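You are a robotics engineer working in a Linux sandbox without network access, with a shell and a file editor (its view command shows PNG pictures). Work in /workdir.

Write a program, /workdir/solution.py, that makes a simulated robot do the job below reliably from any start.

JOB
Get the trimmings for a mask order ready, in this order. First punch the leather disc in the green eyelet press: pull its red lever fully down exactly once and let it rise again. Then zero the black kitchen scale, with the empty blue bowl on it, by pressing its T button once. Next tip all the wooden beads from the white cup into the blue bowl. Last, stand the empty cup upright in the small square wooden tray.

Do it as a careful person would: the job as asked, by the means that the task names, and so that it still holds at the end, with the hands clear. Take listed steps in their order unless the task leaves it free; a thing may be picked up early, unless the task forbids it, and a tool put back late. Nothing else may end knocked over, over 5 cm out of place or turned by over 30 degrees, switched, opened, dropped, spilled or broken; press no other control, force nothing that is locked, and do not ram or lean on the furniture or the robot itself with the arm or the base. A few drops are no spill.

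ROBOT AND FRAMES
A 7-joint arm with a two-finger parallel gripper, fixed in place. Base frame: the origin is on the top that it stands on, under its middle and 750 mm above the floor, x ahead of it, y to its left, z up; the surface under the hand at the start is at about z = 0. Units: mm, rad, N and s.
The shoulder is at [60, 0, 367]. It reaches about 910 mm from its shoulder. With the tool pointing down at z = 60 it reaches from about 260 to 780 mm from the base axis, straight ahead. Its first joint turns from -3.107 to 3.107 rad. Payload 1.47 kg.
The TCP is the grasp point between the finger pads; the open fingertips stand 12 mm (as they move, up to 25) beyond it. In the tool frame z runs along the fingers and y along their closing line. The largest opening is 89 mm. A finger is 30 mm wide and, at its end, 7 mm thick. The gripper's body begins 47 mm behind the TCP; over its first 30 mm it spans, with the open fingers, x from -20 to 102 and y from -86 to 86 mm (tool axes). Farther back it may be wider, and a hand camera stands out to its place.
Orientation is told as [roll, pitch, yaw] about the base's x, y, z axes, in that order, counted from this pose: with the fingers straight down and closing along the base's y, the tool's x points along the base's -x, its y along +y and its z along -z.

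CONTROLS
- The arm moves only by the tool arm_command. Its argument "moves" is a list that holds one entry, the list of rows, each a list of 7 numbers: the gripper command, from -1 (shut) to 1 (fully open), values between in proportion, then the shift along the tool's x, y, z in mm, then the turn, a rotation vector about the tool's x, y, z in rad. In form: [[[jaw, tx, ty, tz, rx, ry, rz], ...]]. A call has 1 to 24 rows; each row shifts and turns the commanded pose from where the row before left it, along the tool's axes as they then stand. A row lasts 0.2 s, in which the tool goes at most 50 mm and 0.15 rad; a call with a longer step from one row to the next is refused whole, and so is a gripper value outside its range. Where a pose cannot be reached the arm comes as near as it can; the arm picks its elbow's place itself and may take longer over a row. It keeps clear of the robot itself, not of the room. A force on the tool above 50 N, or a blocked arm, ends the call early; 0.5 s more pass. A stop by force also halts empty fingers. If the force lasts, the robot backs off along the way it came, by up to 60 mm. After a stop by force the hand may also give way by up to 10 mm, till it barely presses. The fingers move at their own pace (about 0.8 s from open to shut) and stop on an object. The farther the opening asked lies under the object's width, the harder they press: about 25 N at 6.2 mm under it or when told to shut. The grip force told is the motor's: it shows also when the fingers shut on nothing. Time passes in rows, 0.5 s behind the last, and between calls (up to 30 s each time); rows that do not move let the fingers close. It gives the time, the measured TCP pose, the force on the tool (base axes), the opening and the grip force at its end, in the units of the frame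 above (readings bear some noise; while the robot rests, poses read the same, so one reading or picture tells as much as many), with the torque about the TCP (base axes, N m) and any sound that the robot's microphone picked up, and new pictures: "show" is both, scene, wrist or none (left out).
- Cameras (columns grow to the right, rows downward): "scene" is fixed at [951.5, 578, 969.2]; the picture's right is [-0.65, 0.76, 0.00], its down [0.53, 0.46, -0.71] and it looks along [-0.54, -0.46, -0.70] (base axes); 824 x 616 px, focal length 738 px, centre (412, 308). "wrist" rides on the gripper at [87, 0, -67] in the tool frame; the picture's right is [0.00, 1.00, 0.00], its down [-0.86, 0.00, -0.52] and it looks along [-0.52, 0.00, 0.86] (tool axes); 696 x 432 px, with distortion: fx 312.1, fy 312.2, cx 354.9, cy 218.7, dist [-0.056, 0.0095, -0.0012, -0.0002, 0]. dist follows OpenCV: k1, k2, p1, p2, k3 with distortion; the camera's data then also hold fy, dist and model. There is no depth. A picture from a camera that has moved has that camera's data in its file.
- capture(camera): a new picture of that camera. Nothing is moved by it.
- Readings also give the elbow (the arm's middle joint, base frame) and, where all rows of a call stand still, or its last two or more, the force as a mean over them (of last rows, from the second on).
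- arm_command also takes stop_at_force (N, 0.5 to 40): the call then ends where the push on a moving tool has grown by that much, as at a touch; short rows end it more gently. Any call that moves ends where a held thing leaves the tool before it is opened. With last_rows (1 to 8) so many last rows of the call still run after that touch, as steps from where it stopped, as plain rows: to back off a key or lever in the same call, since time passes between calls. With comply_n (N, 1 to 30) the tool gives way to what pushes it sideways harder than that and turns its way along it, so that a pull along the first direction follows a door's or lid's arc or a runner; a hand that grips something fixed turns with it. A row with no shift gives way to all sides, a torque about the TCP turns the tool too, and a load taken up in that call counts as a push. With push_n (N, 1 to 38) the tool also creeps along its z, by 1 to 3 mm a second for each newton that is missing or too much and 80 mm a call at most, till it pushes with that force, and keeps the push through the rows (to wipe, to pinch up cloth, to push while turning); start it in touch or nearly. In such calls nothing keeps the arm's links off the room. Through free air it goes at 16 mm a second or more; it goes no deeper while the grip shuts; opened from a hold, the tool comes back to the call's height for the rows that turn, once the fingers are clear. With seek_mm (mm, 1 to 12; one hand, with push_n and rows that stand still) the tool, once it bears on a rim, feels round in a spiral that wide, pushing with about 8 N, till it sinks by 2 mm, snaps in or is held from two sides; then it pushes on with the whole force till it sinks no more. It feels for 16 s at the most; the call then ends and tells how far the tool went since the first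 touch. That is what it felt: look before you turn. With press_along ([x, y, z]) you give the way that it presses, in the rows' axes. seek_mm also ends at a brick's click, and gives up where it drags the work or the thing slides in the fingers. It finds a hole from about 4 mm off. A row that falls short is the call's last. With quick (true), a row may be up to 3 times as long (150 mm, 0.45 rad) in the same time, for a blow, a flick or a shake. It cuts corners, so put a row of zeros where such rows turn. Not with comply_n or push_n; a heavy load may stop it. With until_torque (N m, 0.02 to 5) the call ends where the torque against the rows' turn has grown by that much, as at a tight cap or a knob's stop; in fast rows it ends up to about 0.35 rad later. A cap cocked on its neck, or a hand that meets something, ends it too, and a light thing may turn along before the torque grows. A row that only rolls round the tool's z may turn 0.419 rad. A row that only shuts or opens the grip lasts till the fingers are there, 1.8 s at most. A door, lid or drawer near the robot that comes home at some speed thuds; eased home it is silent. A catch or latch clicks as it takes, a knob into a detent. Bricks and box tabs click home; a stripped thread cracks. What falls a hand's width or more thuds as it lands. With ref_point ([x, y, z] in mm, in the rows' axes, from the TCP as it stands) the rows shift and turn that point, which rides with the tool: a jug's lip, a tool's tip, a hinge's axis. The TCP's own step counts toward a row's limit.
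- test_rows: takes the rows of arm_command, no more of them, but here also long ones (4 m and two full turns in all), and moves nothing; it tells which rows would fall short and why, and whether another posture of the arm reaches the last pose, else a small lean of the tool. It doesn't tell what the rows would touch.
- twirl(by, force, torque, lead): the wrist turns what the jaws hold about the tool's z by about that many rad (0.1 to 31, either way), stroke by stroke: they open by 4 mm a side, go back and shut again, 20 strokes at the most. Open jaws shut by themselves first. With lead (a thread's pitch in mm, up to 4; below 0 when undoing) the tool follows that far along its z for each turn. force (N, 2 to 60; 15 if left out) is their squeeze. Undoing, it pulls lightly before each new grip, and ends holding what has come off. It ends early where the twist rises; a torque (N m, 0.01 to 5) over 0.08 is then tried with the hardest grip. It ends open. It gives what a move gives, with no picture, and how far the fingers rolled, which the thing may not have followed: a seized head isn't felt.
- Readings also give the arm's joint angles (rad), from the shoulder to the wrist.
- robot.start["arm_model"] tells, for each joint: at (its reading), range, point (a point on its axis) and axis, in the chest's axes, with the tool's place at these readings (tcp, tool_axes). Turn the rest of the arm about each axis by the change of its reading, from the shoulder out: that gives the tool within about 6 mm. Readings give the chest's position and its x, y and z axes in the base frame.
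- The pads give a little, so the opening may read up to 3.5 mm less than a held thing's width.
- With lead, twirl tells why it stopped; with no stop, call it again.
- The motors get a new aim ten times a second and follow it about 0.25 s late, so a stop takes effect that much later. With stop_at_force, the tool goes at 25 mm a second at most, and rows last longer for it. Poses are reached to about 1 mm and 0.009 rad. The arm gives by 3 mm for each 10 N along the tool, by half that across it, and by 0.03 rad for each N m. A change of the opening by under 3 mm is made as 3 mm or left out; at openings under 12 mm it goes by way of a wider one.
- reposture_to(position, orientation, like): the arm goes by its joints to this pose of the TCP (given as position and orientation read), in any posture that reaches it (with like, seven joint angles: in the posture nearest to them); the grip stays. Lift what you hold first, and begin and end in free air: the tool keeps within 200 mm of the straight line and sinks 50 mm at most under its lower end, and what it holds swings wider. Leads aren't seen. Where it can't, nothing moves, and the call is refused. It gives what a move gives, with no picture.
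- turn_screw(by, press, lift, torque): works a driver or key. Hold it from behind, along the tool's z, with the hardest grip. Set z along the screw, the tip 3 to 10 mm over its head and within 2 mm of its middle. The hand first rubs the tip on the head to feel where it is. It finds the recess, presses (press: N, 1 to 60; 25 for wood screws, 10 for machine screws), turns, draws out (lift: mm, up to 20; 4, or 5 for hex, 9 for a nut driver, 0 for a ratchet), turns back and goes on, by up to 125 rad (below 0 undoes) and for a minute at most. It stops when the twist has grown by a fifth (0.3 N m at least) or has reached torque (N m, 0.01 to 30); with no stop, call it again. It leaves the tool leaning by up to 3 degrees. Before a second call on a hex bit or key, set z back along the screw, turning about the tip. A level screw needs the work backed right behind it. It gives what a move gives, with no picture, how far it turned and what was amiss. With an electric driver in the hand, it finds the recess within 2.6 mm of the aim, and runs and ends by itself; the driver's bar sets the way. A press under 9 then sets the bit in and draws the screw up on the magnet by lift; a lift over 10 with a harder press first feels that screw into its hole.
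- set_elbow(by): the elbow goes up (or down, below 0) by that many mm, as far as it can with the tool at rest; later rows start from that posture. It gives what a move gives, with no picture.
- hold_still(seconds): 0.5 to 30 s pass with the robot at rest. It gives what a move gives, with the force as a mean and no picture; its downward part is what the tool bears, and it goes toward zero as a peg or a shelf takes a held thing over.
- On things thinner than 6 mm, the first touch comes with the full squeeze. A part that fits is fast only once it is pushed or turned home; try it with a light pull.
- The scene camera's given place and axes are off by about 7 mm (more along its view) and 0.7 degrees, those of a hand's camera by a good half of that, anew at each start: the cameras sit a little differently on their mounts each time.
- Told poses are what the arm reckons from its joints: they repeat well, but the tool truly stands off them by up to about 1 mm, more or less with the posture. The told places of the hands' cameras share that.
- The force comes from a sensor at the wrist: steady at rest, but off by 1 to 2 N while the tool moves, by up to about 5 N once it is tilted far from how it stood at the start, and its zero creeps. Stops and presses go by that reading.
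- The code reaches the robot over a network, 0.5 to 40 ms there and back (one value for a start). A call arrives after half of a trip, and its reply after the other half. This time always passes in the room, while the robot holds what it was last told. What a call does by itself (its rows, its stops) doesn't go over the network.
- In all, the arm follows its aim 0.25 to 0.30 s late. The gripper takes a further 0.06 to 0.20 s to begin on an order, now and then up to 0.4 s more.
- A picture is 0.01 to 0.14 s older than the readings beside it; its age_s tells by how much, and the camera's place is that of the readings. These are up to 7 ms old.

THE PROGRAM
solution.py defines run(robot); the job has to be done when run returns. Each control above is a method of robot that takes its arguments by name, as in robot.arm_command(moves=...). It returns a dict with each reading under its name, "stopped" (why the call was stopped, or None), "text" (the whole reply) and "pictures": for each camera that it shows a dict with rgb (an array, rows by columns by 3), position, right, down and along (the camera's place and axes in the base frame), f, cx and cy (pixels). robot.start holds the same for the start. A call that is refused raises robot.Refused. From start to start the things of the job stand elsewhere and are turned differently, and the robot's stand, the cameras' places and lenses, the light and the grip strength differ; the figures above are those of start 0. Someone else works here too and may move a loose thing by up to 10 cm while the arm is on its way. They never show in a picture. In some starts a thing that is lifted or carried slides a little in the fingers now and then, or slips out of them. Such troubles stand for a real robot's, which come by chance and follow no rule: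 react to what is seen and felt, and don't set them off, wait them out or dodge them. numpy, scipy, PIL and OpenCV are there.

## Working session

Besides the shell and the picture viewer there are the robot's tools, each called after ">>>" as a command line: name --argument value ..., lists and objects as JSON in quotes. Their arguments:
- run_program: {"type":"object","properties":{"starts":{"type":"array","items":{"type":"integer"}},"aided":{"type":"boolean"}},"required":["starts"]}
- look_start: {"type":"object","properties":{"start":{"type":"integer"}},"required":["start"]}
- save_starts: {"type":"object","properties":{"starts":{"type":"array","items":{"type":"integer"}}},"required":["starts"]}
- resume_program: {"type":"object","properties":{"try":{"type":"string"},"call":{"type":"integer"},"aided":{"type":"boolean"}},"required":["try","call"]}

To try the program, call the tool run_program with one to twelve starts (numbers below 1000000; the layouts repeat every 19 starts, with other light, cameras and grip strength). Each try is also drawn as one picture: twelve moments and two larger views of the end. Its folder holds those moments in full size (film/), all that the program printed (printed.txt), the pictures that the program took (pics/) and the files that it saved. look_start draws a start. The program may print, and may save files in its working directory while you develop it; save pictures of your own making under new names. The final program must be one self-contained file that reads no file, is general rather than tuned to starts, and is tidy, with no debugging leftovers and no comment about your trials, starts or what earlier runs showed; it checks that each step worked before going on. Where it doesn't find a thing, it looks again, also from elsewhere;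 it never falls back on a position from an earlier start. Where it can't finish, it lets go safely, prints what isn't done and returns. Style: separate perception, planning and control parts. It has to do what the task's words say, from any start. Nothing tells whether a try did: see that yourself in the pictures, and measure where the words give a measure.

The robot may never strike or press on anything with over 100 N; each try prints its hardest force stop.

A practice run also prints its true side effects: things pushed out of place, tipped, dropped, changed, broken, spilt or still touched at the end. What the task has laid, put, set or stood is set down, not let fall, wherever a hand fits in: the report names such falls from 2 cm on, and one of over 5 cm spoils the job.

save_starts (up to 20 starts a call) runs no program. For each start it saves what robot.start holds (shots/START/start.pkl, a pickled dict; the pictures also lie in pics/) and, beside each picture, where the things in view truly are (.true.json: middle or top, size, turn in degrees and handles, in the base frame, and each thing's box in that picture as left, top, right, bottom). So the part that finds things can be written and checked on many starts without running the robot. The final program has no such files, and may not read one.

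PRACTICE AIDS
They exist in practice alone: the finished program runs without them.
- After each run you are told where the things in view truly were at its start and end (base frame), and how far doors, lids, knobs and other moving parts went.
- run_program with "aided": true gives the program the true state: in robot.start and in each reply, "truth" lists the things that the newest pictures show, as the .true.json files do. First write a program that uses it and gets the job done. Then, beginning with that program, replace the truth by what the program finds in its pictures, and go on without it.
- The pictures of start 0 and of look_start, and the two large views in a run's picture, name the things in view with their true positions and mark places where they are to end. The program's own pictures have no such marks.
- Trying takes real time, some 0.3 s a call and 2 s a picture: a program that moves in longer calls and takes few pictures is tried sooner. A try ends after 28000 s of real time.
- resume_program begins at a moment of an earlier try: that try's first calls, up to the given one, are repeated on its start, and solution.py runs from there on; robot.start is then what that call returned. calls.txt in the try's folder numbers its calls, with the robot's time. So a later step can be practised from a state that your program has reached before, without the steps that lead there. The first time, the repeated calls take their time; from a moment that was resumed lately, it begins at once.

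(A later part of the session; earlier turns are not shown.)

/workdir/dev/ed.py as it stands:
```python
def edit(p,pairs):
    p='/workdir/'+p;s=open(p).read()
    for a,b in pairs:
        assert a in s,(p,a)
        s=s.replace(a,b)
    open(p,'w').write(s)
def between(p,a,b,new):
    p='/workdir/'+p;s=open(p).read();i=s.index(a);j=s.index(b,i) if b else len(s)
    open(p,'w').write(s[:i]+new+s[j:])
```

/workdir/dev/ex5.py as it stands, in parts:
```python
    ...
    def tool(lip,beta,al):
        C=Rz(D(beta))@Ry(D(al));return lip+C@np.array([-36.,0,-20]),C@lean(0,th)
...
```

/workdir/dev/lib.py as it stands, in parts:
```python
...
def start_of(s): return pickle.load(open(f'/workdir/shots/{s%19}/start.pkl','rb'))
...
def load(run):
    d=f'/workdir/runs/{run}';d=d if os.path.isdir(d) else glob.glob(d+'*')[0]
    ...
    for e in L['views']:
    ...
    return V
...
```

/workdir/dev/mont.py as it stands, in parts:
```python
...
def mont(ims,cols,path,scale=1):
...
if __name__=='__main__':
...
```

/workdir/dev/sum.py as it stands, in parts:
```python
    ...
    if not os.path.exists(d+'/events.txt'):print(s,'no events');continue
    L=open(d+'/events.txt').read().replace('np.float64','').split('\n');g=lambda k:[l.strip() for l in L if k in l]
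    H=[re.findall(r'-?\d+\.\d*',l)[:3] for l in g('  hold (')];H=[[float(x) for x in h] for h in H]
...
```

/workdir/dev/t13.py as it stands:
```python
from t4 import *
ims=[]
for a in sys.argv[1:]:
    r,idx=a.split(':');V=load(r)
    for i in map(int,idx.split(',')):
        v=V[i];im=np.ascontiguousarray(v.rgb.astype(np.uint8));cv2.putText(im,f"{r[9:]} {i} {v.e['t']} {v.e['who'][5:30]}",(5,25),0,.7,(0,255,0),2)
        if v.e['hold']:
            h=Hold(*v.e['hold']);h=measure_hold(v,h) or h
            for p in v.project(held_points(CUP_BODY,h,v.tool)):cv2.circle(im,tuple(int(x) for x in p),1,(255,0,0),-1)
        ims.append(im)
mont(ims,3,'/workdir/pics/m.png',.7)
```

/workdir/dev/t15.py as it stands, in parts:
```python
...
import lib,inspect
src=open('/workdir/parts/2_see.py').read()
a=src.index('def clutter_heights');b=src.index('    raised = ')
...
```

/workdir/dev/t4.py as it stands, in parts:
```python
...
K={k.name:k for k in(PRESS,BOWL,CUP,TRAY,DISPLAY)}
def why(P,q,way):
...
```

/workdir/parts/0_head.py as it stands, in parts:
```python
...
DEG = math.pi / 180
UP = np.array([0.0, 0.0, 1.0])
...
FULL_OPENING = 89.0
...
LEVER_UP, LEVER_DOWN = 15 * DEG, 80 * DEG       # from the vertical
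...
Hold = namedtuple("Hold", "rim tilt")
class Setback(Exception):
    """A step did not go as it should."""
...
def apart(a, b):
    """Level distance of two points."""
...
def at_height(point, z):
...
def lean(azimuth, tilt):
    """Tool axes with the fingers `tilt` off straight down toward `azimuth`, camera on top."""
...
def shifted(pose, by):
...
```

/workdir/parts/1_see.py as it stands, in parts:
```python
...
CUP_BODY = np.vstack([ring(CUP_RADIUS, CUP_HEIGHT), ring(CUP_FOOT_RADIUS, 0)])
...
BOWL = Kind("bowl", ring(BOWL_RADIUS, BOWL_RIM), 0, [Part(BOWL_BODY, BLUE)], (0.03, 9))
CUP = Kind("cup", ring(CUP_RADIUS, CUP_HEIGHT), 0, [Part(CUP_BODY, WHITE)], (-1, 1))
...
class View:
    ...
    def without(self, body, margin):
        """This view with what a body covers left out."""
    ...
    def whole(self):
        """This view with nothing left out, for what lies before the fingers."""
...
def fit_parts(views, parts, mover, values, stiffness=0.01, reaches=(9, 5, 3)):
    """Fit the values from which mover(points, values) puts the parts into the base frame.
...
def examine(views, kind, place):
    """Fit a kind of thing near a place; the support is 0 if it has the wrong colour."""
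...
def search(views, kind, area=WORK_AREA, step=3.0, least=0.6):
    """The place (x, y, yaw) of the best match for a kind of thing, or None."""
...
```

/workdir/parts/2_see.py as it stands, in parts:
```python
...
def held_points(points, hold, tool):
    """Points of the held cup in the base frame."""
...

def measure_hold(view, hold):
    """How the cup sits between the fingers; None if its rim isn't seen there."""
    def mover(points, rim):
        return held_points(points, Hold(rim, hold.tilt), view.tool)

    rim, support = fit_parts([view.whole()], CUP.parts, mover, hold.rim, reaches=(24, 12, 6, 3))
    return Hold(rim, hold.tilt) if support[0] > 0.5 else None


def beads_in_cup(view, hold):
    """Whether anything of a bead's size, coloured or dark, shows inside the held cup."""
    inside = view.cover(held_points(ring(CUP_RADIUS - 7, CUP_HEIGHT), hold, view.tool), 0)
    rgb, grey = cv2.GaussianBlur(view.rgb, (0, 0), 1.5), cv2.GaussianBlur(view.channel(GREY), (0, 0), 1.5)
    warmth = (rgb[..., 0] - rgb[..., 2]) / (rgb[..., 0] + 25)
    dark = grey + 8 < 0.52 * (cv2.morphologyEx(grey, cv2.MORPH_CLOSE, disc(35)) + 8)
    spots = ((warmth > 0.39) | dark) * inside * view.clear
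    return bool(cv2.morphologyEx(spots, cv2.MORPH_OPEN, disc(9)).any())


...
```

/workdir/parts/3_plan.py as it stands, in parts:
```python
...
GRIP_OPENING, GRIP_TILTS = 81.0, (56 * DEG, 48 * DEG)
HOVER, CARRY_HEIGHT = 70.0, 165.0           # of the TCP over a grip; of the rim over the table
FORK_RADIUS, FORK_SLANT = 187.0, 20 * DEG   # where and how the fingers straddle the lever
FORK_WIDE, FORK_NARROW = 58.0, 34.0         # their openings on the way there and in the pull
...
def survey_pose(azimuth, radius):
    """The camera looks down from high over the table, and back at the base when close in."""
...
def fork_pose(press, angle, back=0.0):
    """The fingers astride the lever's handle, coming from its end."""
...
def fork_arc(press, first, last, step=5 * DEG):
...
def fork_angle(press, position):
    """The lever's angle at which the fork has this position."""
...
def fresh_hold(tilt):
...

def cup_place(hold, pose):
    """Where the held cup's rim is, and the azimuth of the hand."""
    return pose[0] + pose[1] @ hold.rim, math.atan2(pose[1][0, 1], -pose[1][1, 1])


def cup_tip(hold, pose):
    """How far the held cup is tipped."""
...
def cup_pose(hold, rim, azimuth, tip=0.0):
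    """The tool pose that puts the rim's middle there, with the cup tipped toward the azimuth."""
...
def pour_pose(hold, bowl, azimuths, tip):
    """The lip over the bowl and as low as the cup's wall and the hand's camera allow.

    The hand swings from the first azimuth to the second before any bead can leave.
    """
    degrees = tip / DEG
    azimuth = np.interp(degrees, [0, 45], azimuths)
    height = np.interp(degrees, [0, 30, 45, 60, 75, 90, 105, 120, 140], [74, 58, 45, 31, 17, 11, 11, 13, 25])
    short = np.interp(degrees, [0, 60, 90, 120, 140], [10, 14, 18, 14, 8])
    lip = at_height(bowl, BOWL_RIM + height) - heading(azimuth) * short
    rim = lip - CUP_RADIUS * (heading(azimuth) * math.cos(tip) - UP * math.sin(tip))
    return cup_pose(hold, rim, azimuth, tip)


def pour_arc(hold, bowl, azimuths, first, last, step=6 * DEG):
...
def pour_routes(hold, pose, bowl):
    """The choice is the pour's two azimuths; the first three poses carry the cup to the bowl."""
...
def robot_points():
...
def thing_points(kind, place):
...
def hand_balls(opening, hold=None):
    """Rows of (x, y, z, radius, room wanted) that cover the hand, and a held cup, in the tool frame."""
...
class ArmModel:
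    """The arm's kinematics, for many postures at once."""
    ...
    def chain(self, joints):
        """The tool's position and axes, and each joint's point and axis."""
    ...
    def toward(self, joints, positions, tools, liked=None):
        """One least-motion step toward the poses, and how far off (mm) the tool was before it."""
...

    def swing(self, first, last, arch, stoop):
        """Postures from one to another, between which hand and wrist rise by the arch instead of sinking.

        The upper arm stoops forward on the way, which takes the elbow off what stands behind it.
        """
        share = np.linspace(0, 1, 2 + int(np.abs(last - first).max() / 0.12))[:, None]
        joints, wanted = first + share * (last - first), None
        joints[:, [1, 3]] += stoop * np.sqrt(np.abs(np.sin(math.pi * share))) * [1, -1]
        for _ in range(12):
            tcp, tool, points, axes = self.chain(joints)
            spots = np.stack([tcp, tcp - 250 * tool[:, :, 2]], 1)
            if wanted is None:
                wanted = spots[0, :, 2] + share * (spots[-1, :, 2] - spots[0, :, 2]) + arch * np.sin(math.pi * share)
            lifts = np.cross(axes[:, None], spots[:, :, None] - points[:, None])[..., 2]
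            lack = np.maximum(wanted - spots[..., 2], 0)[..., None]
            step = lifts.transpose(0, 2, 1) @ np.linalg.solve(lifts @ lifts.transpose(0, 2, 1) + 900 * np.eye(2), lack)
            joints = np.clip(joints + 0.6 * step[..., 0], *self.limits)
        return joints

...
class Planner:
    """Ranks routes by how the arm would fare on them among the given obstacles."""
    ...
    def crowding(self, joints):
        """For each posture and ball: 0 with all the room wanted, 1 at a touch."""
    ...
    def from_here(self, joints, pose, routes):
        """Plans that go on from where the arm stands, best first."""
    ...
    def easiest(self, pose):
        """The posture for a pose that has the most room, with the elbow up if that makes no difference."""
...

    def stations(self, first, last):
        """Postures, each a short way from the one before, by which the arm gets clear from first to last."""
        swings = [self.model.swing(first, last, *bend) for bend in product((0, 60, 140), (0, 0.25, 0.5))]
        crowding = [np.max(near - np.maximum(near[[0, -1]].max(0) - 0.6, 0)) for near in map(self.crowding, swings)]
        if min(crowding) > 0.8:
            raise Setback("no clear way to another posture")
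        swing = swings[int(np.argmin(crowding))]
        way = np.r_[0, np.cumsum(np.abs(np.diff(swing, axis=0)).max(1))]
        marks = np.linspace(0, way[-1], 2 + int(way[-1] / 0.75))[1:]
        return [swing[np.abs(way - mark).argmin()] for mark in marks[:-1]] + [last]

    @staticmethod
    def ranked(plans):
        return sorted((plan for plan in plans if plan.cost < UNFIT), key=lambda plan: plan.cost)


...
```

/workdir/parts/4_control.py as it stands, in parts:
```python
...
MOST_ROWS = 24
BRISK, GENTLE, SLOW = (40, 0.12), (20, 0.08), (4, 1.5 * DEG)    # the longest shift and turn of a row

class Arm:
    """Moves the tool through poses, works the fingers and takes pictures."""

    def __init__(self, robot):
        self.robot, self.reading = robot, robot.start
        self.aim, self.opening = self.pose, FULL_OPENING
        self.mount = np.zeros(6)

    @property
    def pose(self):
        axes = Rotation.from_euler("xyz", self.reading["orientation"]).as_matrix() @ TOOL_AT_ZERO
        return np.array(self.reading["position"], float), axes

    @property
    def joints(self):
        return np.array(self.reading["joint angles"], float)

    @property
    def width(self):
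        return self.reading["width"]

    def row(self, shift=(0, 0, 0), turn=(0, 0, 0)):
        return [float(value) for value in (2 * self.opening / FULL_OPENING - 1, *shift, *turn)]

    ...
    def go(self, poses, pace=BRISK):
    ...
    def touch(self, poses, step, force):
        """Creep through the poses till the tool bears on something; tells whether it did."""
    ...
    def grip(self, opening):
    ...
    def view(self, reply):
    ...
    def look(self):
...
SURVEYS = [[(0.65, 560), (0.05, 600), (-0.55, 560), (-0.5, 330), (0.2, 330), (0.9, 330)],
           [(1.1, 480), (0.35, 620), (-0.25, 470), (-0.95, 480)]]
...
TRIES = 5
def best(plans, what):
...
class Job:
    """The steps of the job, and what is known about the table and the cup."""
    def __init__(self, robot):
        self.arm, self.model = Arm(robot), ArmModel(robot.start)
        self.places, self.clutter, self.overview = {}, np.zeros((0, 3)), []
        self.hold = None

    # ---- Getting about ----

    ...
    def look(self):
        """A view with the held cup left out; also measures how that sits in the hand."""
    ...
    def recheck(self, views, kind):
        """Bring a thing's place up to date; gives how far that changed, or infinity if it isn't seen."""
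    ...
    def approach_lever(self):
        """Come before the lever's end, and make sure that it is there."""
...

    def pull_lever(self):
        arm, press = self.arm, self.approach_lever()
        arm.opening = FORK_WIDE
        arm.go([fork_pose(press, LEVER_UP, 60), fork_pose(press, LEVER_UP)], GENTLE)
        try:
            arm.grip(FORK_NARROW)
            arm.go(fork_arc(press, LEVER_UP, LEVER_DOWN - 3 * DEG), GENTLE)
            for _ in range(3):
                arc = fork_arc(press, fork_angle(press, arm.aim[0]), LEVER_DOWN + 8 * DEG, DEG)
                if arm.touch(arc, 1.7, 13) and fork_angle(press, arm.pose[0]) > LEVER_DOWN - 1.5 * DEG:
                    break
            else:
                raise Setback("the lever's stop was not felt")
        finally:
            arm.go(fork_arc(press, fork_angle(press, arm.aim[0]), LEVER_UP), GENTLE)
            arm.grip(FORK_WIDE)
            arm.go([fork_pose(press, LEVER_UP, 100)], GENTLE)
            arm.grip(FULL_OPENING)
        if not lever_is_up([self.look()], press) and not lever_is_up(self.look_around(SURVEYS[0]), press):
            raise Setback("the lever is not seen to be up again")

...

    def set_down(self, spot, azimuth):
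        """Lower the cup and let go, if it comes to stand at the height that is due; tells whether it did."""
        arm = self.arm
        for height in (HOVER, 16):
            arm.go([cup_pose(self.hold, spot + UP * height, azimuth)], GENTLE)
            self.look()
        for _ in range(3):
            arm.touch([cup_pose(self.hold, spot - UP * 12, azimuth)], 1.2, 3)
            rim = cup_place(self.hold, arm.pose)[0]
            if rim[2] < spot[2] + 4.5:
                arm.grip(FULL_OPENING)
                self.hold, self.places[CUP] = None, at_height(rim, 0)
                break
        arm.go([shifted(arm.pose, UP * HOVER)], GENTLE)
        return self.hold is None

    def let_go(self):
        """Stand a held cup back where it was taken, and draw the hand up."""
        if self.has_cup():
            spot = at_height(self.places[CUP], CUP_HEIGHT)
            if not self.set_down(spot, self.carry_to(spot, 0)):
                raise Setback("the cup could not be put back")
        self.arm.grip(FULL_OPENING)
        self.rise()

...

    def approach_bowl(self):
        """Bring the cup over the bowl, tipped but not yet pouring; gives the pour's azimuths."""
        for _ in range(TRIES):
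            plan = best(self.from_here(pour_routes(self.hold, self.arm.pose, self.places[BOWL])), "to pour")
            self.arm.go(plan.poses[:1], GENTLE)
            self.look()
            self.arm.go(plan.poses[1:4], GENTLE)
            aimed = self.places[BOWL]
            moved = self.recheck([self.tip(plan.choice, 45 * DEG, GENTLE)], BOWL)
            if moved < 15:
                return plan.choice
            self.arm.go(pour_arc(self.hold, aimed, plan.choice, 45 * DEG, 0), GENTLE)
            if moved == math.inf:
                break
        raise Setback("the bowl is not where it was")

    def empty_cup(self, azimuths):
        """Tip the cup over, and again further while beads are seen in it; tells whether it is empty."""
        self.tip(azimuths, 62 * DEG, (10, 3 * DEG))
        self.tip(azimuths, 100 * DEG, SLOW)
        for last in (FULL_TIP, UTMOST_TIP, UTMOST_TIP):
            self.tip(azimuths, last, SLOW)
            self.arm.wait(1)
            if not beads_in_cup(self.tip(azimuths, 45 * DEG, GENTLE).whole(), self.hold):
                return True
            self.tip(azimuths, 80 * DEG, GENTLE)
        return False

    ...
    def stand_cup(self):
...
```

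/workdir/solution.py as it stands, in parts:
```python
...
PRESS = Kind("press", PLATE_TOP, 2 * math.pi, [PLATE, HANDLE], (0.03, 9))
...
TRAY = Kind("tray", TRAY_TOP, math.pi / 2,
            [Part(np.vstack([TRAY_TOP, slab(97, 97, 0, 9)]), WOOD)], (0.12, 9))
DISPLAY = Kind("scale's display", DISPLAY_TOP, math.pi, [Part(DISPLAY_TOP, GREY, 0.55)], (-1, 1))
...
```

>>> resume_program --try "011_start21" --call 28 --aided true

```text
start 21: the program ran to its end; ended at 68 s after 16 calls; force stops 0; side effects: press lever is still touched; picture: runs/012_start21/film.png
truly, at the start (base frame, mm): press lever middle [386.0, 392.0, 224.0], turned to -0.0 degrees (shut 0.0, open 65.0); kitchen scale tare button middle [771.0, 126.0, 19.0], slid to -0.0 (shut 0.0, open 2.0); bead cup middle [350.0, 227.0, 30.0], turned -84.0 degrees; sorting bowl middle [659.0, 161.0, 41.0], turned 45.0 degrees; wooden tray top [827.0, -40.0, 4.0], turned 46.0 degrees
truly, at the end (base frame, mm): press lever middle [417.0, 361.0, 176.0], turned to 65.0 degrees (shut 0.0, open 65.0); kitchen scale tare button middle [771.0, 126.0, 19.0], slid to -0.0 (shut 0.0, open 2.0); bead cup middle [350.0, 227.0, 30.0], turned -84.0 degrees; sorting bowl middle [659.0, 161.0, 41.0], turned 45.0 degrees; wooden tray top [827.0, -40.0, 4.0], turned 46.0 degrees; press ram middle [396.0, 382.0, 86.0], slid to 23.5 (shut 0.0, open 24.0); leather disc middle [396.0, 382.0, 51.0], turned 45.0 degrees; kitchen scale middle [672.0, 148.0, 9.0], turned 45.0 degrees; index card middle [502.0, 49.0, 0.0], turned 135.0 degrees; leather disc middle [219.0, 346.0, 2.0], turned 45.0 degrees; rubber stamp middle [594.0, -43.0, 39.0], turned 45.0 degrees; roll of sticky tape middle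 [184.0, 172.0, 32.0], turned to 0.0 degrees (shut 0.0, open 360.0); ink pad middle [368.0, -14.0, 8.0], turned 45.0 degrees; lint roller middle [228.0, 76.0, 19.0], turned 114.0 degrees; leather disc middle [191.0, 389.0, 2.0], turned 45.0 degrees; leather disc middle [163.0, 346.0, 2.0], turned 45.0 degrees
truly, parts that move: press lever turns from 0 (shut) to 65 (open) degrees: -0 at the start, -0 to 65 on the way, 65 at the end; kitchen scale tare button slides from 0 (shut) to 2 (open) mm: -0 at the start, -0 to -0 on the way, -0 at the end; press ram slides from 0 (shut) to 24 (open) mm: -0 at the start, -0 to 23.5 on the way, 23.5 at the end; roll of sticky tape turns from 0 (shut) to 360 (open) degrees: 0 at the start, 0 to 0 on the way, 0 at the end
72.7:73.0 F2 w34.4 g0  | 73.4:73.7 F2 w34.4 g2  | 74.1:74.4 F2 w34.4 g1  | 74.8:75.1 F3 w34.4 g1  | 75.5:75.6 F2 w34.4 g1  | 76.2:76.5 F3 w34.4 g1  | 76.9:77.0 F2 w34.4 g2  | 77.6:77.7 F3 w34.4 g1  | 78.3:78.7 F3 w34.4 g1  | 79.0:79.3 F2 w34.4 g1  | 79.7:79.8 F3 w34.4 g1  | 80.4:80.6 F3 w34.4 g2  | 81.1:81.4 F3 w34.4 g1  | 81.8:81.6 F4 w34.4 g2  | 82.5:81.7 F8 w35.3 g3  | 83.2:81.9 F12 w36.0 g5
```

```bash
cd /workdir && cat runs/011_start19/events.txt | cut -c1-200; ls runs/011_start19 runs/011_start19/pics; cat runs/011_start19/calls.txt
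```

```text
  view 0 survey
SETBACK no clear way to another posture
runs/011_start19:
calls.txt
events.txt
film
film.png
log.pkl
pics
printed.txt
solution.py

runs/011_start19/pics:
000_scene.json
000_scene.png
000_wrist.json
000_wrist.png
1 0.8 s arm_command
```

>>> save_starts --starts '[19,38,57,76,22,41,26,45,27,46,30,49,29,36,55,23,42,34,53,32]'

```text
shots/19: start.pkl, pics/000_scene.true.json, pics/000_wrist.true.json
shots/38: start.pkl, pics/000_scene.true.json, pics/000_wrist.true.json
shots/57: start.pkl, pics/000_scene.true.json, pics/000_wrist.true.json
shots/76: start.pkl, pics/000_scene.true.json, pics/000_wrist.true.json
shots/22: start.pkl, pics/000_scene.true.json, pics/000_wrist.true.json
shots/41: start.pkl, pics/000_scene.true.json, pics/000_wrist.true.json
shots/26: start.pkl, pics/000_scene.true.json, pics/000_wrist.true.json
shots/45: start.pkl, pics/000_scene.true.json, pics/000_wrist.true.json
shots/27: start.pkl, pics/000_scene.true.json, pics/000_wrist.true.json
shots/46: start.pkl, pics/000_scene.true.json, pics/000_wrist.true.json
shots/30: start.pkl, pics/000_scene.true.json, pics/000_wrist.true.json
shots/49: start.pkl, pics/000_scene.true.json, pics/000_wrist.true.json
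shots/29: start.pkl, pics/000_scene.true.json, pics/000_wrist.true.json
shots/36: start.pkl, pics/000_scene.true.json, pics/000_wrist.true.json
shots/55: start.pkl, pics/000_scene.true.json, pics/000_wrist.true.json
shots/23: start.pkl, pics/000_scene.true.json, pics/000_wrist.true.json
shots/42: start.pkl, pics/000_scene.true.json, pics/000_wrist.true.json
shots/34: start.pkl, pics/000_scene.true.json, pics/000_wrist.true.json
shots/53: start.pkl, pics/000_scene.true.json, pics/000_wrist.true.json
shots/32: start.pkl, pics/000_scene.true.json, pics/000_wrist.true.json
```

```bash
cd /workdir/dev && cat > t12.py <<'E'
from t4 import *
for s in sorted(int(x) for x in os.listdir('/workdir/shots')):
    st=pickle.load(open(f'/workdir/shots/{s}/start.pkl','rb'));M=ArmModel(st);P=Planner(M,robot_points(),hand_balls(89))
    q=np.array(st['joint angles']);p=P.easiest(survey_pose(*SURVEYS[0][0]))
    try:
        S=P.stations(q,p);path=np.vstack([np.linspace(a,b,10) for a,b in zip([q]+S,S)]);o=(len(S),round(float(P.crowding(path).max()),2),int(M.chain(path)[0][:,2].min()))
    except Setback:o='FAIL'
    if s>18 or o=='FAIL' or o[1]>.3:print(s,np.array(st['position']).round(),q,np.array(st['chest position']).round(),P.crowding(q[None]).max().round(2),o)
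E
python3 t12.py; python3 - <<'E'
import sys;sys.path.insert(0,'/workdir/dev')
from mont import mont
import numpy as np
from PIL import Image
mont([np.array(Image.open(f'/workdir/shots/{s}/pics/000_scene.png').convert('RGB')) for s in (19,38,57)],3,'/workdir/pics/m.png',0.55)
E
```

```text
3 [313. -68. 540.] [-1.32 -0.83  0.5   1.95  0.39  1.93  2.31] [ -0.   0. 367.] 0.92 (4, 1.0, 500)
19 [320.  16. 540.] [-1.43 -1.03  0.56  1.91  0.56  2.11  2.34] [  0.   0. 367.] 0.4 FAIL
22 [472. 250. 524.] [ 0.37  0.07  0.19  1.38 -0.01  1.69 -2.58] [  0.  -0. 367.] 0.0 (4, 0.0, 499)
23 [372.  81. 580.] [ 1.48 -0.62 -0.68  1.65 -0.41  1.97 -2.41] [  0.  -0. 367.] 0.0 (4, 0.0, 500)
26 [386. 255. 580.] [ 0.62 -0.09  0.04  1.4   0.    1.83 -2.48] [  0.   0. 367.] 0.0 (4, 0.0, 500)
27 [318.  34. 533.] [ 1.09 -0.81 -0.47  1.98 -0.35  1.89 -2.5 ] [ -0.  -0. 367.] 0.0 (4, 0.0, 500)
29 [303. 248. 591.] [ 0.66 -0.29  0.1   1.56  0.03  1.87 -2.38] [  0.   0. 367.] 0.0 (4, 0.0, 500)
30 [288. 139. 507.] [ 1.03 -0.7  -0.28  2.09 -0.18  1.73 -2.35] [  0.   0. 367.] 0.0 (4, 0.0, 499)
32 [382. 262. 543.] [ 0.56 -0.14  0.1   1.57  0.01  1.71 -2.47] [  0.  -0. 367.] 0.0 (4, 0.0, 499)
34 [249. 390. 551.] [ 0.98 -0.07  0.13  1.46  0.01  1.75 -2.03] [  0.   0. 367.] 0.0 (3, 0.0, 500)
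36 [ 352. -149.  579.] [-0.75 -0.38  0.19  1.67  0.07  1.85  2.59] [ -0.  -0. 367.] 0.0 (4, 0.0, 500)
38 [ 336. -164.  552.] [-0.71 -0.44  0.12  1.8   0.05  1.77  2.55] [  0.  -0. 367.] 0.27 (4, 0.27, 500)
41 [291. 219. 601.] [ 0.72 -0.36  0.03  1.59  0.01  1.91 -2.4 ] [  0.  -0. 367.] 0.0 (4, 0.0, 500)
42 [365. 166. 543.] [ 1.21 -0.43 -0.49  1.77 -0.2   1.76 -2.43] [  0.  -0. 367.] 0.0 (4, 0.0, 499)
45 [301. 111. 501.] [ 1.06 -0.74 -0.35  2.11 -0.24  1.74 -2.39] [ -0.   0. 367.] 0.0 (4, 0.0, 499)
46 [332. 357. 517.] [ 0.8  -0.05  0.12  1.55  0.01  1.64 -2.23] [  0.  -0. 367.] 0.0 (3, 0.0, 500)
49 [439. 146. 572.] [ 1.7  -0.32 -1.02  1.46 -0.28  1.85 -2.52] [  0.  -0. 367.] 0.0 (4, 0.0, 499)
53 [434. 160. 563.] [ 1.57 -0.28 -0.93  1.5  -0.23  1.8  -2.53] [ -0.  -0. 367.] 0.0 (4, 0.0, 499)
55 [327. 327. 503.] [ 0.7  -0.16  0.16  1.71  0.03  1.59 -2.28] [ -0.   0. 367.] 0.0 (4, 0.0, 499)
57 [277. 270. 508.] [ 0.74 -0.41  0.11  1.92  0.04  1.63 -2.29] [  0.  -0. 367.] 0.0 (4, 0.0, 499)
76 [392.   8. 503.] [-1.35 -0.85  0.75  1.92  0.56  1.86  2.52] [  0.   0. 367.] 0.62 (4, 0.86, 499)
```

View /workdir/pics/m.png

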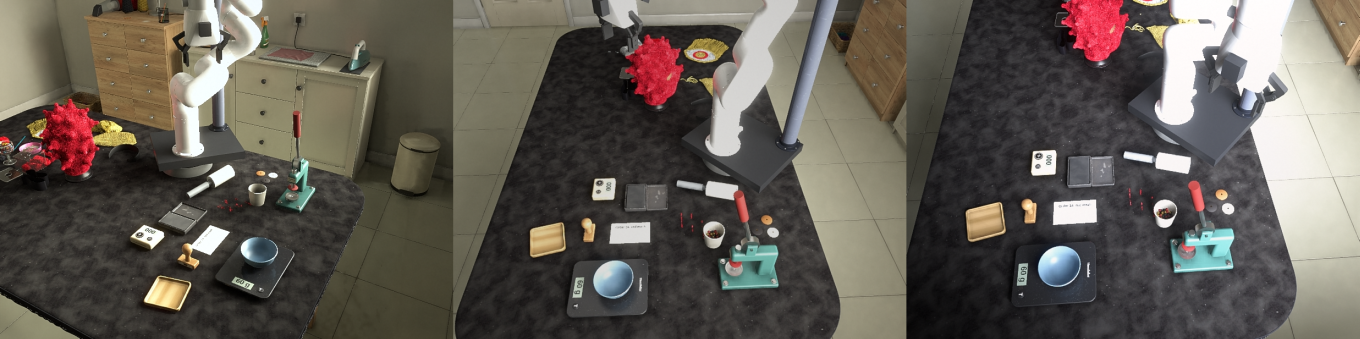

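```bash
cd /workdir/dev && python3 - <<'E'
from ed import *
between('parts/3_plan.py','    def swing(self','        for _ in range(12):','''    def swing(self, first, last, arch, stoop):
        """Postures a short way apart, from one to another, by which hand and wrist rise instead of sinking.

        The upper arm stoops forward on the way, which takes the elbow off what stands behind it.
        """
        share = np.linspace(0, 1, 2 + int(max(np.abs(last - first).max(), 2 * stoop) / 0.7))[:, None]
        joints, wanted = first + share * (last - first), None
        if stoop:
            joints = np.insert(joints, [1, -1], [first, last], axis=0)
            share = np.insert(share, [1, -1], [[0], [1]], axis=0)
            joints[1:-1, [1, 3]] += np.clip(-joints[1:-1, [1]], 0, stoop) * [1, -1]
''')
between('parts/3_plan.py','    def stations(self','    @staticmethod','''    def stations(self, first, last):
        """The postures by which the arm gets from first to last with the most room."""
        def crowding(swing):
            near = self.crowding(np.vstack([np.linspace(a, b, 7) for a, b in zip(swing, swing[1:])]))
            return np.max(near - np.maximum(near[[0, -1]].max(0) - 0.6, 0))

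        swings = [self.model.swing(first, last, arch, stoop) for stoop, arch in product((0, 0.5, 1), (0, 60, 140))]
        swing = min(swings, key=lambda swing: crowding(swing) + 0.01 * len(swing))
        if crowding(swing) > 0.95:
            raise Setback("no clear way to another posture")
        return swing[1:][np.abs(np.diff(swing, axis=0)).max(1) > 0.01]

''')
edit('parts/3_plan.py',[("int(max(np.abs(last - first).max(), 2 * stoop) / 0.7)","int(np.abs(last - first).max() / 0.7)"),
('HOVER, CARRY_HEIGHT = 70.0, 165.0 ','HOVER, CARRY_HEIGHT = 70.0, 180.0 '),
('[0, 30, 45, 60, 75, 90, 105, 120, 140], [74, 58, 45, 31, 17, 11, 11, 13, 25]','[0, 30, 45, 62, 75, 90, 105, 120, 140], [106, 92, 78, 32, 18, 12, 12, 13, 25]'),
('''    The hand swings from the first azimuth to the second before any bead can leave.
''','''    Before any bead can leave, the hand swings from the first azimuth to the second and
    keeps high enough for the cup to slide in the fingers without meeting the bowl.
''')])
between('parts/2_see.py','def measure_hold','def beads_in_cup','''def measure_hold(view, hold):
    """How the cup sits between the fingers, also if it has slid; None if its rim isn't seen there."""
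    def mover(points, rim):
        return held_points(points, Hold(rim, hold.tilt), view.tool)

    found, least, downward = None, 0.5, -UP @ view.tool[1]
    for slide in (0, 10, 20, 30, 40, -10):
        rim, (support,) = fit_parts([view.whole()], CUP.parts, mover, hold.rim + downward * slide, reaches=(16, 9, 5, 3))
        if support > least:
            found, least = Hold(rim, hold.tilt), support + 0.05
        if support > 0.85:
            break
    return found


''')
between('parts/4_control.py','    def pull_lever','        finally:','''    def bottom_lever(self, press):
        """Push on, degree by degree, till the lever bears on its stop."""
        free = self.arm.lift
        for angle in LEVER_DOWN + np.arange(-1, 10) * DEG:
            self.arm.go([fork_pose(press, angle)], GENTLE)
            if self.arm.lift > free + 10 and fork_angle(press, self.arm.pose[0]) > LEVER_DOWN:
                return
            if self.arm.lift > free + 25:
                break
        raise Setback("the lever's stop was not felt where it is due")

    def pull_lever(self):
        arm, press = self.arm, self.approach_lever()
        arm.opening = FORK_WIDE
        arm.go([fork_pose(press, LEVER_UP, 60), fork_pose(press, LEVER_UP)], GENTLE)
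        try:
            arm.grip(FORK_NARROW)
            arm.go(fork_arc(press, LEVER_UP, LEVER_DOWN - 3 * DEG), GENTLE)
            self.bottom_lever(press)
''')
edit('parts/4_control.py',[('''    def row(self''','''    @property
    def lift(self):
        """The upward force on the tool."""
        return self.reading["ft_force"][2]

    def row(self''')])
between('parts/4_control.py','    def set_down','    def let_go','''    def set_down(self, spot, azimuth):
        """Lower the cup and let go, if it comes to stand at the height that is due; tells whether it did."""
        arm = self.arm
        for height in (HOVER, 36):
            arm.go([cup_pose(self.hold, spot + UP * height, azimuth)], GENTLE)
            self.look()
        arm.touch([cup_pose(self.hold, spot + UP * 8, azimuth)], 3, 4)
        for _ in range(3):
            touched = arm.touch([cup_pose(self.hold, spot - UP * 12, azimuth)], 1.2, 3)
            self.look()
            rim = cup_place(self.hold, arm.pose)[0]
            if touched and rim[2] < spot[2] + 4.5:
                arm.grip(FULL_OPENING)
                self.hold, self.places[CUP] = None, at_height(rim, 0)
                break
        arm.go([shifted(arm.pose, UP * HOVER)], GENTLE)
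        return self.hold is None

''')
between('parts/4_control.py','    def approach_bowl','    def empty_cup','''    def approach_bowl(self):
        """Bring the cup over the bowl, tipped but not yet pouring; gives the pour's azimuths."""
        for _ in range(TRIES):
            bowl = self.places[BOWL]
            plan = best(self.from_here(pour_routes(self.hold, self.arm.pose, bowl)), "to pour")
            self.arm.go(plan.poses[:3], GENTLE)
            self.check_grip()
            self.arm.go([pour_pose(self.hold, bowl, plan.choice, 0)], GENTLE)
            for tip, pace in ((45 * DEG, GENTLE), (62 * DEG, CAREFUL)):
                self.recheck([self.tip(plan.choice, tip, pace)], BOWL)
                moved = apart(self.places[BOWL], bowl) if self.places[BOWL] is not bowl else math.inf
            
        raise Setback("the bowl is not where it was")

''')
E
cat > t12b.py <<'E'
from t4 import *
rng=np.random.default_rng(0);n=f=0;worst=[]
for s in (3,7,8,11,19,76,38,27,10):
    st=pickle.load(open(f'/workdir/shots/{s}/start.pkl','rb'));M=ArmModel(st);P=Planner(M,robot_points(),hand_balls(89));p=P.easiest(survey_pose(*SURVEYS[0][0]));o=[]
    for k in range(8):
        q=np.array(st['joint angles'])+rng.normal(0,.1,7)*(k>0);c0=P.crowding(q[None]).max()
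        if c0>1.2:continue
        try:
            S=list(P.stations(q,p));path=np.vstack([np.linspace(a,b,10) for a,b in zip([q]+S,S)]);o.append(f"{c0:.1f}>{P.crowding(path).max():.1f}/{len(S)}/{M.chain(path)[0][:,2].min():.0f}")
        except Setback:o.append(f'{c0:.1f}FAIL')
    print(s,*o)
E
python3 t12b.py; cat > t23.py <<'E'
from t4 import *
for d in sorted(glob.glob('/workdir/runs/011_start*')):
    V=load(os.path.basename(d));o=[]
    for v in V:
        if v.e['hold'] and 'tip<' in v.e['who']:
            h=Hold(*v.e['hold']);t=time.time();h=measure_hold(v,h) or h;t=time.time()-t;c=lean(0,h.tilt)@h.rim
            s=examine([v.without(held_points(CUP_BODY,h,v.tool),10)],BOWL,V[-1].e['places']['bowl'])
            o.append(f"{cup_tip(h,v.tool)/DEG:.0f}:{s.support:.2f}/{apart(s.place,V[-1].e['places']['bowl']):.0f} z{c[2]:.0f}")
    print(d[-2:],*o,sep='  ')
E
python3 t23.py
```

```text
3 0.9>0.9/6/500 0.5>0.5/6/500 0.8>0.8/6/500 1.1>1.1/6/500 1.2>1.2/6/500
7 0.0>0.0/6/500 0.0>0.0/6/500 0.0>0.0/6/500 0.0>0.0/6/485 0.0>0.0/6/485 0.0>0.0/6/500 0.0>0.0/6/500 0.0>0.0/6/500
8 0.0>0.0/6/500 0.0>0.0/6/500 0.0>0.0/6/500 0.0>0.0/6/500 0.0>0.0/6/500 0.0>0.0/6/500 0.0>0.0/6/500 0.0>0.0/6/500
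11 0.0>0.0/6/500 0.0>0.0/6/500 0.0>0.0/6/500 0.0>0.0/6/500 0.0>0.0/6/500 0.0>0.0/6/500 0.0>0.0/6/500 0.0>0.0/6/500
19 0.4>0.5/6/500 0.0>0.0/6/500 0.0>0.0/6/500 0.2>0.4/6/494 0.6>0.8/6/500 0.3>0.4/6/500 0.0>0.1/6/500
76 0.6>0.6/6/500 0.2>0.2/6/500 0.3>0.3/6/492 1.1>1.1/6/500 0.7>0.7/6/500 0.7>0.7/6/500 0.2>0.2/6/484 0.6>0.6/6/500
38 0.3>0.3/4/500 0.3>0.3/4/500 0.0>0.0/4/500 0.0>0.0/4/500 0.7>0.7/4/500 0.0>0.0/4/500 0.0>0.0/4/500 0.6>0.6/4/500
27 0.0>0.0/4/500 0.0>0.0/4/500 0.0>0.0/4/500 0.0>0.0/4/500 0.0>0.0/4/500 0.0>0.0/4/441 0.0>0.0/4/450 0.0>0.0/4/500
10 0.0>0.0/4/500 0.0>0.0/4/500 0.0>0.0/4/500 0.0>0.0/4/500 0.0>0.0/4/484 0.0>0.0/4/500 0.0>0.0/4/500 0.0>0.0/4/500
11  45:1.00/0 z20  62:0.92/0 z20  100:0.89/1 z19  124:0.88/3 z18  45:1.00/0 z20
19
20  45:1.00/0 z19  62:0.83/1 z20  100:0.83/1 z20  124:0.59/0 z18  45:0.98/0 z20
21  45:1.00/0 z19  62:1.00/0 z19  100:1.00/1 z19  124:0.23/1 z18  45:1.00/0 z18
22  45:1.00/0 z20  62:0.83/1 z21  100:0.81/1 z21  124:0.78/1 z21  45:1.00/0 z20
23  45:1.00/0 z20  62:0.94/0 z20  100:0.89/0 z20  124:0.20/1 z21  45:1.00/0 z20
24  45:1.00/0 z20  62:0.94/0 z20  100:0.97/1 z20  124:0.79/2 z25  45:1.00/0 z25
26  45:0.00/1 z20  45:0.81/0 z20  45:0.15/3 z20
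27  45:1.00/0 z0  45:1.00/0 z0  62:1.00/0 z0  100:0.71/1 z0  124:0.51/1 z-1  45:1.00/0 z-0
28  45:1.00/0 z22  62:0.86/0 z22  100:0.83/1 z22  124:0.97/2 z23  45:1.00/0 z24
29  45:1.00/0 z20  62:0.78/0 z20  100:0.72/1 z21  124:0.78/0 z21  45:1.00/0 z20
31  45:1.00/0 z22  62:0.89/1 z22  100:0.83/2 z23  124:0.86/2 z23  45:1.00/0 z22
```

```bash
cd /workdir/dev && python3 - <<'E'
from ed import *
between('parts/4_control.py','    def approach_bowl','    def empty_cup','''    def check_grip(self):
        """Have the cup taken afresh, twice at most, if it has slid far down in the fingers."""
        self.look()
        if slide(self.hold) > 15 and self.regrips < 2:
            self.regrips += 1
            raise Setback("the cup slid in the fingers")

    def aim_at_bowl(self, azimuths):
        """Tip the cup as far as no bead leaves, unless the bowl has gone; gives how far that was off."""
        bowl = self.places[BOWL]
        self.arm.go([pour_pose(self.hold, bowl, azimuths, 0)], GENTLE)
        for tip, pace in ((45 * DEG, GENTLE), (62 * DEG, CAREFUL)):
            moved = self.recheck([self.tip(azimuths, tip, pace)], BOWL)
            if moved > 15:
                self.arm.go(pour_arc(self.hold, bowl, azimuths, tip, 0), GENTLE)
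                break
        return moved

    def approach_bowl(self):
        """Bring the cup over the bowl, tipped but not yet pouring; gives the pour's azimuths."""
        for _ in range(TRIES):
            plan = best(self.from_here(pour_routes(self.hold, self.arm.pose, self.places[BOWL])), "to pour")
            for poses in (plan.poses[:1], plan.poses[1:3]):
                self.arm.go(poses, GENTLE)
                self.check_grip()
            moved = self.aim_at_bowl(plan.choice)
            if moved <= 15:
                return plan.choice
            if moved == math.inf:
                break
        raise Setback("the bowl is not where it was")

''')
edit('parts/4_control.py',[('''        self.tip(azimuths, 62 * DEG, (10, 3 * DEG))
''',''),('BRISK, GENTLE, SLOW = (40, 0.12), (20, 0.08), (4, 1.5 * DEG)    # the longest shift and turn of a row','# Paces: the longest shift and turn of a row.\nBRISK, GENTLE, CAREFUL, SLOW = (40, 0.12), (20, 0.08), (10, 3 * DEG), (4, 1.5 * DEG)'),
('''        self.hold = None

    # ---- Getting''','''        self.hold, self.regrips = None, 0

    # ---- Getting''')])
edit('parts/3_plan.py',[('''def cup_place(''','''def slide(hold):
    """How far the cup has slid down from a fresh hold."""
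    return (lean(0, hold.tilt) @ (fresh_hold(hold.tilt).rim - hold.rim))[2]


def cup_place(''')])
between('parts/2_see.py','    found, least, downward','        if support > least:','''    axis, upward = UP @ lean(0, hold.tilt), UP @ view.tool[1]
    found, least = None, 0.5
    for distance, way in [(0, axis), *product((10, 20, 30, 40, -10), (axis, upward, (axis + upward) / 2))]:
        rim, (support,) = fit_parts([view.whole()], CUP.parts, mover, hold.rim - distance * way, reaches=(16, 9, 5, 3))
''')
edit('parts/2_see.py',[('if support > 0.85:','if support > 0.78:')])
E
python3 t23.py | cut -c1-120; cd ..; grep -n "capture" runs/011_start26/calls.txt | sed -n '15,18p'; cat parts/*.py dev/wrap.py > solution.py; cat >> solution.py <<'E'
def _run(robot):
    job=Job(robot);arm=job.arm;arm.opening=0;job.regrips=9
    arm.mount=np.array(MOUNT);job.places={PRESS:np.array([375.4,402.7,-45*DEG]),BOWL:np.array([692.7,114.7,0]),DISPLAY:np.array([731.5,87,-45*DEG]),CUP:np.array([239,270,0.]),TRAY:np.array([612,-225,-58*DEG])}
    job.hold=fresh_hold(56*DEG);job.look()
    az=job.approach_bowl();print(job.empty_cup(az));arm.go(pour_arc(job.hold,job.places[BOWL],az,45*DEG,0),GENTLE);job.stand_cup();job.let_go()
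E
python3 -c "
import pickle;print('MOUNT=',pickle.load(open('runs/011_start26/log.pkl','rb'))['views'][-1]['mount'].tolist())" >> solution.py
```

```text
11  45:1.00/0 z20  62:0.92/0 z20  100:0.89/1 z19  124:0.88/3 z18  45:1.00/0 z20
19
20  45:1.00/0 z19  62:0.83/1 z20  100:0.83/1 z20  124:0.59/0 z18  45:0.98/0 z20
21  45:1.00/0 z19  62:1.00/0 z19  100:1.00/1 z17  124:0.23/1 z18  45:1.00/0 z18
22  45:1.00/0 z20  62:0.83/1 z21  100:0.81/1 z21  124:0.78/1 z21  45:1.00/0 z20
23  45:1.00/0 z20  62:0.94/0 z20  100:0.89/0 z20  124:0.20/1 z21  45:1.00/0 z20
24  45:1.00/0 z20  62:0.94/0 z20  100:0.97/1 z20  124:0.79/2 z25  45:1.00/0 z25
26  45:0.00/1 z-9  45:0.81/0 z-11  45:0.10/2 z-8
27  45:1.00/0 z0  45:1.00/0 z0  62:1.00/0 z0  100:0.71/1 z0  124:0.51/1 z-1  45:1.00/0 z-0
28  45:1.00/0 z22  62:0.86/0 z22  100:0.83/1 z22  124:0.97/2 z23  45:1.00/0 z24
29  45:1.00/0 z20  62:0.78/0 z20  100:0.72/1 z21  124:0.78/0 z21  45:1.00/0 z20
31  45:1.00/0 z22  62:0.89/1 z22  100:0.83/2 z23  124:0.86/2 z23  45:1.00/0 z22
64:64 120.0 s capture
68:68 130.2 s capture
71:71 137.4 s capture
74:74 143.0 s capture
```

>>> resume_program --try "011_start26" --call 70 --aided true

```text
start 26: the program ran to its end; ended at 137 s after 1 calls; force stops 0; side effects: bead bowl was pushed out of place; bead cup is still touched; picture: runs/014_start26/film.png
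truly, at the start (base frame, mm): press lever middle [386.0, 392.0, 224.0], turned to -0.0 degrees (shut 0.0, open 65.0); kitchen scale tare button middle [771.0, 127.0, 19.0], slid to -0.0 (shut 0.0, open 2.0); bead cup middle [238.0, 269.0, 30.0], turned 163.0 degrees; sorting bowl middle [659.0, 161.0, 41.0], turned 45.0 degrees; wooden tray top [612.0, -225.0, 4.0], turned -58.0 degrees
truly, at the end (base frame, mm): press lever middle [386.0, 392.0, 224.0], turned to -0.0 degrees (shut 0.0, open 65.0); kitchen scale tare button middle [771.0, 127.0, 19.0], slid to -0.0 (shut 0.0, open 2.0); bead cup middle [666.0, 118.0, 105.0], turned 100.0 degrees; sorting bowl middle [689.0, 115.0, 41.0], turned 63.0 degrees; wooden tray top [612.0, -225.0, 4.0], turned -58.0 degrees; kitchen scale middle [672.0, 148.0, 9.0], turned 45.0 degrees; rubber stamp middle [594.0, -42.0, 39.0], turned 45.0 degrees; index card middle [502.0, 49.0, 0.0], turned 135.0 degrees; zero key middle [472.0, -143.0, 25.0], slid to -0.0 (shut 0.0, open 2.0); ink pad middle [368.0, -14.0, 8.0], turned 45.0 degrees; row counter middle [445.0, -148.0, 12.0], turned 45.0 degrees; wooden tray middle [612.0, -225.0, 6.0], turned -58.0 degrees; press ram middle [396.0, 382.0, 109.0], slid to -0.0 (shut 0.0, open 24.0); count key middle [444.0, -171.0, 25.0], slid to -0.0 (shut 0.0, open 2.0); leather disc middle [396.0, 382.0, 75.0], turned 45.0 degrees
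truly, parts that move: press lever turns from 0 (shut) to 65 (open) degrees: -0 at the start, -0 to 65 on the way, -0 at the end; kitchen scale tare button slides from 0 (shut) to 2 (open) mm: -0 at the start, -0 to 1.5 on the way, -0 at the end; press ram slides from 0 (shut) to 24 (open) mm: -0 at the start, -0 to 23.5 on the way, -0 at the end; roll of sticky tape turns from 0 (shut) to 360 (open) degrees: 0 at the start, 0 to 0 on the way, 0 at the end; zero key slides from 0 (shut) to 2 (open) mm: -0 at the start, -0 to -0 on the way, -0 at the end; count key slides from 0 (shut) to 2 (open) mm: -0 at the start, -0 to -0 on the way, -0 at the end
Traceback (most recent call last):
  File "solution.py", line 1599, in run
    try:_run(robot)
        ~~~~^^^^^^^
  File "solution.py", line 1606, in _run
    az=job.approach_bowl();print(job.empty_cup(az));arm.go(pour_arc(job.hold,job.places[BOWL],az,45*DEG,0),GENTLE);job.stand_cup();job.let_go()
  File "solution.py", line 1459, in approach_bowl
    plan = best(self.from_here(pour_routes(self.hold, self.arm.pose, self.places[BOWL])), "to pour")
  File "solution.py", line 1115, in best
    raise Setback(f"no clear way {what}")
<run_path>.Setback: no clear way to pour
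```

```bash
cd /workdir && grep -E "hold|note|SETB|beads|Trace|touch" runs/013_start26/events.txt | sed 's/np.float64//g;s/array//g' | sed -E 's/ q \[[^]]*\]//' | cut -c1-90 | tr -s ' ' | tr '\n' ';'; cd dev; python3 t13.py 013_start26:2,3,4,5,6,7,8,10,12
```

```text
grep: runs/013_start26/events.txt: No such file or directory
Traceback (most recent call last):
  File "/workdir/dev/t13.py", line 4, in <module>
    r,idx=a.split(':');V=load(r)
                         ~~~~^^^
  File "/workdir/dev/lib.py", line 20, in load
    d=f'/workdir/runs/{run}';d=d if os.path.isdir(d) else glob.glob(d+'*')[0]
                                                          ~~~~~~~~~~~~~~~~^^^
IndexError: list index out of range
```

View /workdir/pics/m.png

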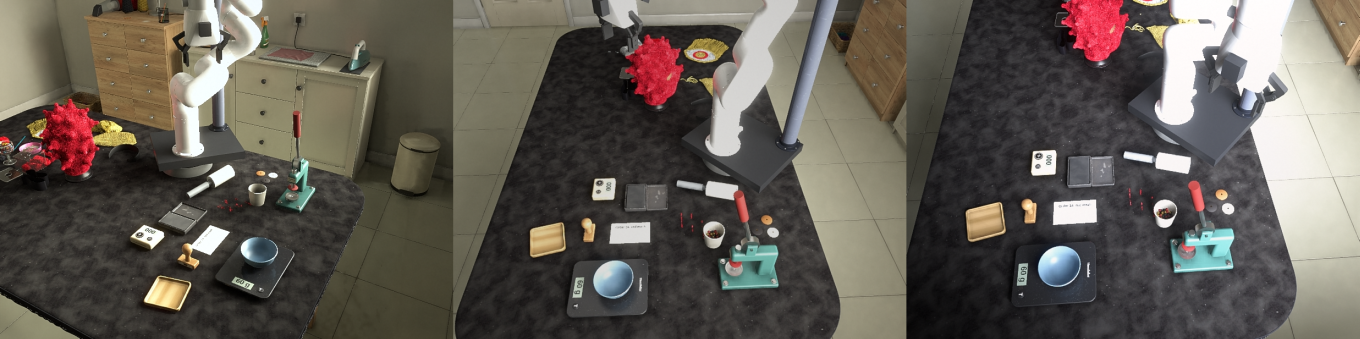

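```bash
cd /workdir/dev && cat > t24.py <<'E'
from t4 import *
V=load('011_start26');pl=V[7].e['places'];M=ArmModel(start_of(7));import re
l=[l for l in open('/workdir/runs/011_start26/events.txt') if 'move go<approach_bowl' in l][1];q=np.array(re.search(r' q \[(.*?)\]',l)[1].split(),float)
obs=np.vstack([robot_points()]+[thing_points(K[n],pl[n]) for n in pl if n!='cup']);tcp,R,_,_=M.chain(q[None]);pose=(tcp[0]+UP*60,R[0])
for _ in range(9):q=M.toward(q[None],pose[0][None],pose[1][None])[0][0]
for dx,dz in ((0,0),(0,-15),(0,-31),(8,8)):
    h=fresh_hold(56*DEG);h=Hold(h.rim+lean(0,h.tilt).T@[dx,0,dz],h.tilt);P=Planner(M,obs,hand_balls(64,h));R=pour_routes(h,pose,pl['bowl'])
    p=P.from_here(q,pose,R);print(dx,dz,len(p),p and round(p[0].cost,2),why(P,q,[pose]+R[39].poses))
E
python3 t24.py; python3 - <<'E'
from ed import *
edit('parts/3_plan.py',[('''    short = np.interp(degrees''','''    height += max(slide(hold), 0) * max(-math.cos(tip), 0)
    short = np.interp(degrees''')])
E
python3 t24.py
```

```text
0 0 22 0.92 ok worst (np.float64(0.37), 45, 37) q [ 0.62  0.92 -0.01  1.69 -1.59  1.26 -0.55]
0 -15 21 2.09 ok worst (np.float64(0.48), 45, 37) q [ 0.62  0.94  0.02  1.68 -1.59  1.29 -0.53]
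0 -31 8 5.16 ok worst (np.float64(0.64), 20, 37) q [ 0.62  0.97  0.04  1.67 -1.59  1.32 -0.52]
8 8 19 0.99 ok worst (np.float64(0.37), 45, 37) q [ 0.61  0.89 -0.    1.7  -1.59  1.27 -0.56]
0 0 22 0.92 ok worst (np.float64(0.37), 45, 37) q [ 0.62  0.92 -0.01  1.69 -1.59  1.26 -0.55]
0 -15 20 1.76 ok worst (np.float64(0.51), 45, 37) q [ 0.62  0.92  0.02  1.7  -1.59  1.3  -0.55]
0 -31 19 1.6 ok worst (np.float64(0.67), 45, 37) q [ 0.61  0.92  0.05  1.7  -1.59  1.33 -0.54]
8 8 19 0.99 ok worst (np.float64(0.37), 45, 37) q [ 0.61  0.89 -0.    1.7  -1.59  1.27 -0.56]
```

```bash
cd /workdir && head -4 runs/014_start26/events.txt | cut -c1-200; grep -E "move|plan" runs/011_start26/events.txt | sed -n '/grip plan/,$p' | sed -n '5,12p' | cut -c1-220 | sed 's/<pour<with_cup<tip_beads//'
```

```text
  view 0 look<look
  hold (array([  0.04,  -1.62, -10.98]), 56.0)
  plan from_here<from_here<approach_bowl 0 of 54 None
SETBACK no clear way to pour
  move go<close_on_cup<take_cup t 112.2 p [240.4 268.6  85.2] q [-0.53  1.09  1.    2.25 -0.27  1.03 -2.12] F [1.1, 0.5, -2.0] w 81.1   
  move go<close_on_cup<take_cup t 113.3 p [241.1 269.2  85. ] q [-0.53  1.09  1.    2.25 -0.27  1.03 -2.12] F [1.0, 0.5, -2.2] w 81.1   
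  move touch<close_on_cup<take_cup t 115.7 p [241.1 268.6  40.3] q [-0.46  1.18  0.9   2.2  -0.32  0.98 -2.15] F [1.0, 0.7, -2.0] w 81.1 {'stop_at_force': 8}  
  plan from_here<from_here<approach_bowl 23 of 54 (np.float64(1.07), array([ 99.95, 134.95]), None, array([ 0.58,  0.92,  0.04,  1.69, -1.62,  1.29, -0.55]))
  move go<approach_bowl t 120.0 p [241.  268.5 145.3] q [-0.64  0.99  1.16  2.3  -0.19  1.12 -2.08] F [1.2, 0.6, -2.9] w 63.6   
  move go<approach_bowl t 126.4 p [666.  116.2 117.5] q [-0.68  1.29  0.92  1.32  0.04  1.1  -1.91] F [-0.5, -0.3, -1.3] w 64.1   
  move go<tip<approach_bowl t 130.2 p [695.1 122.8 118.9] q [-0.26  1.09  0.68  1.17 -0.47  1.18 -1.99] F [0.2, 0.0, -1.2] w 64.1   
  move go<approach_bowl t 134.9 p [664.9 116.3 116.7] q [-0.67  1.28  0.9   1.33  0.06  1.1  -1.92] F [-0.4, -0.2, -1.5] w 64.1   
```

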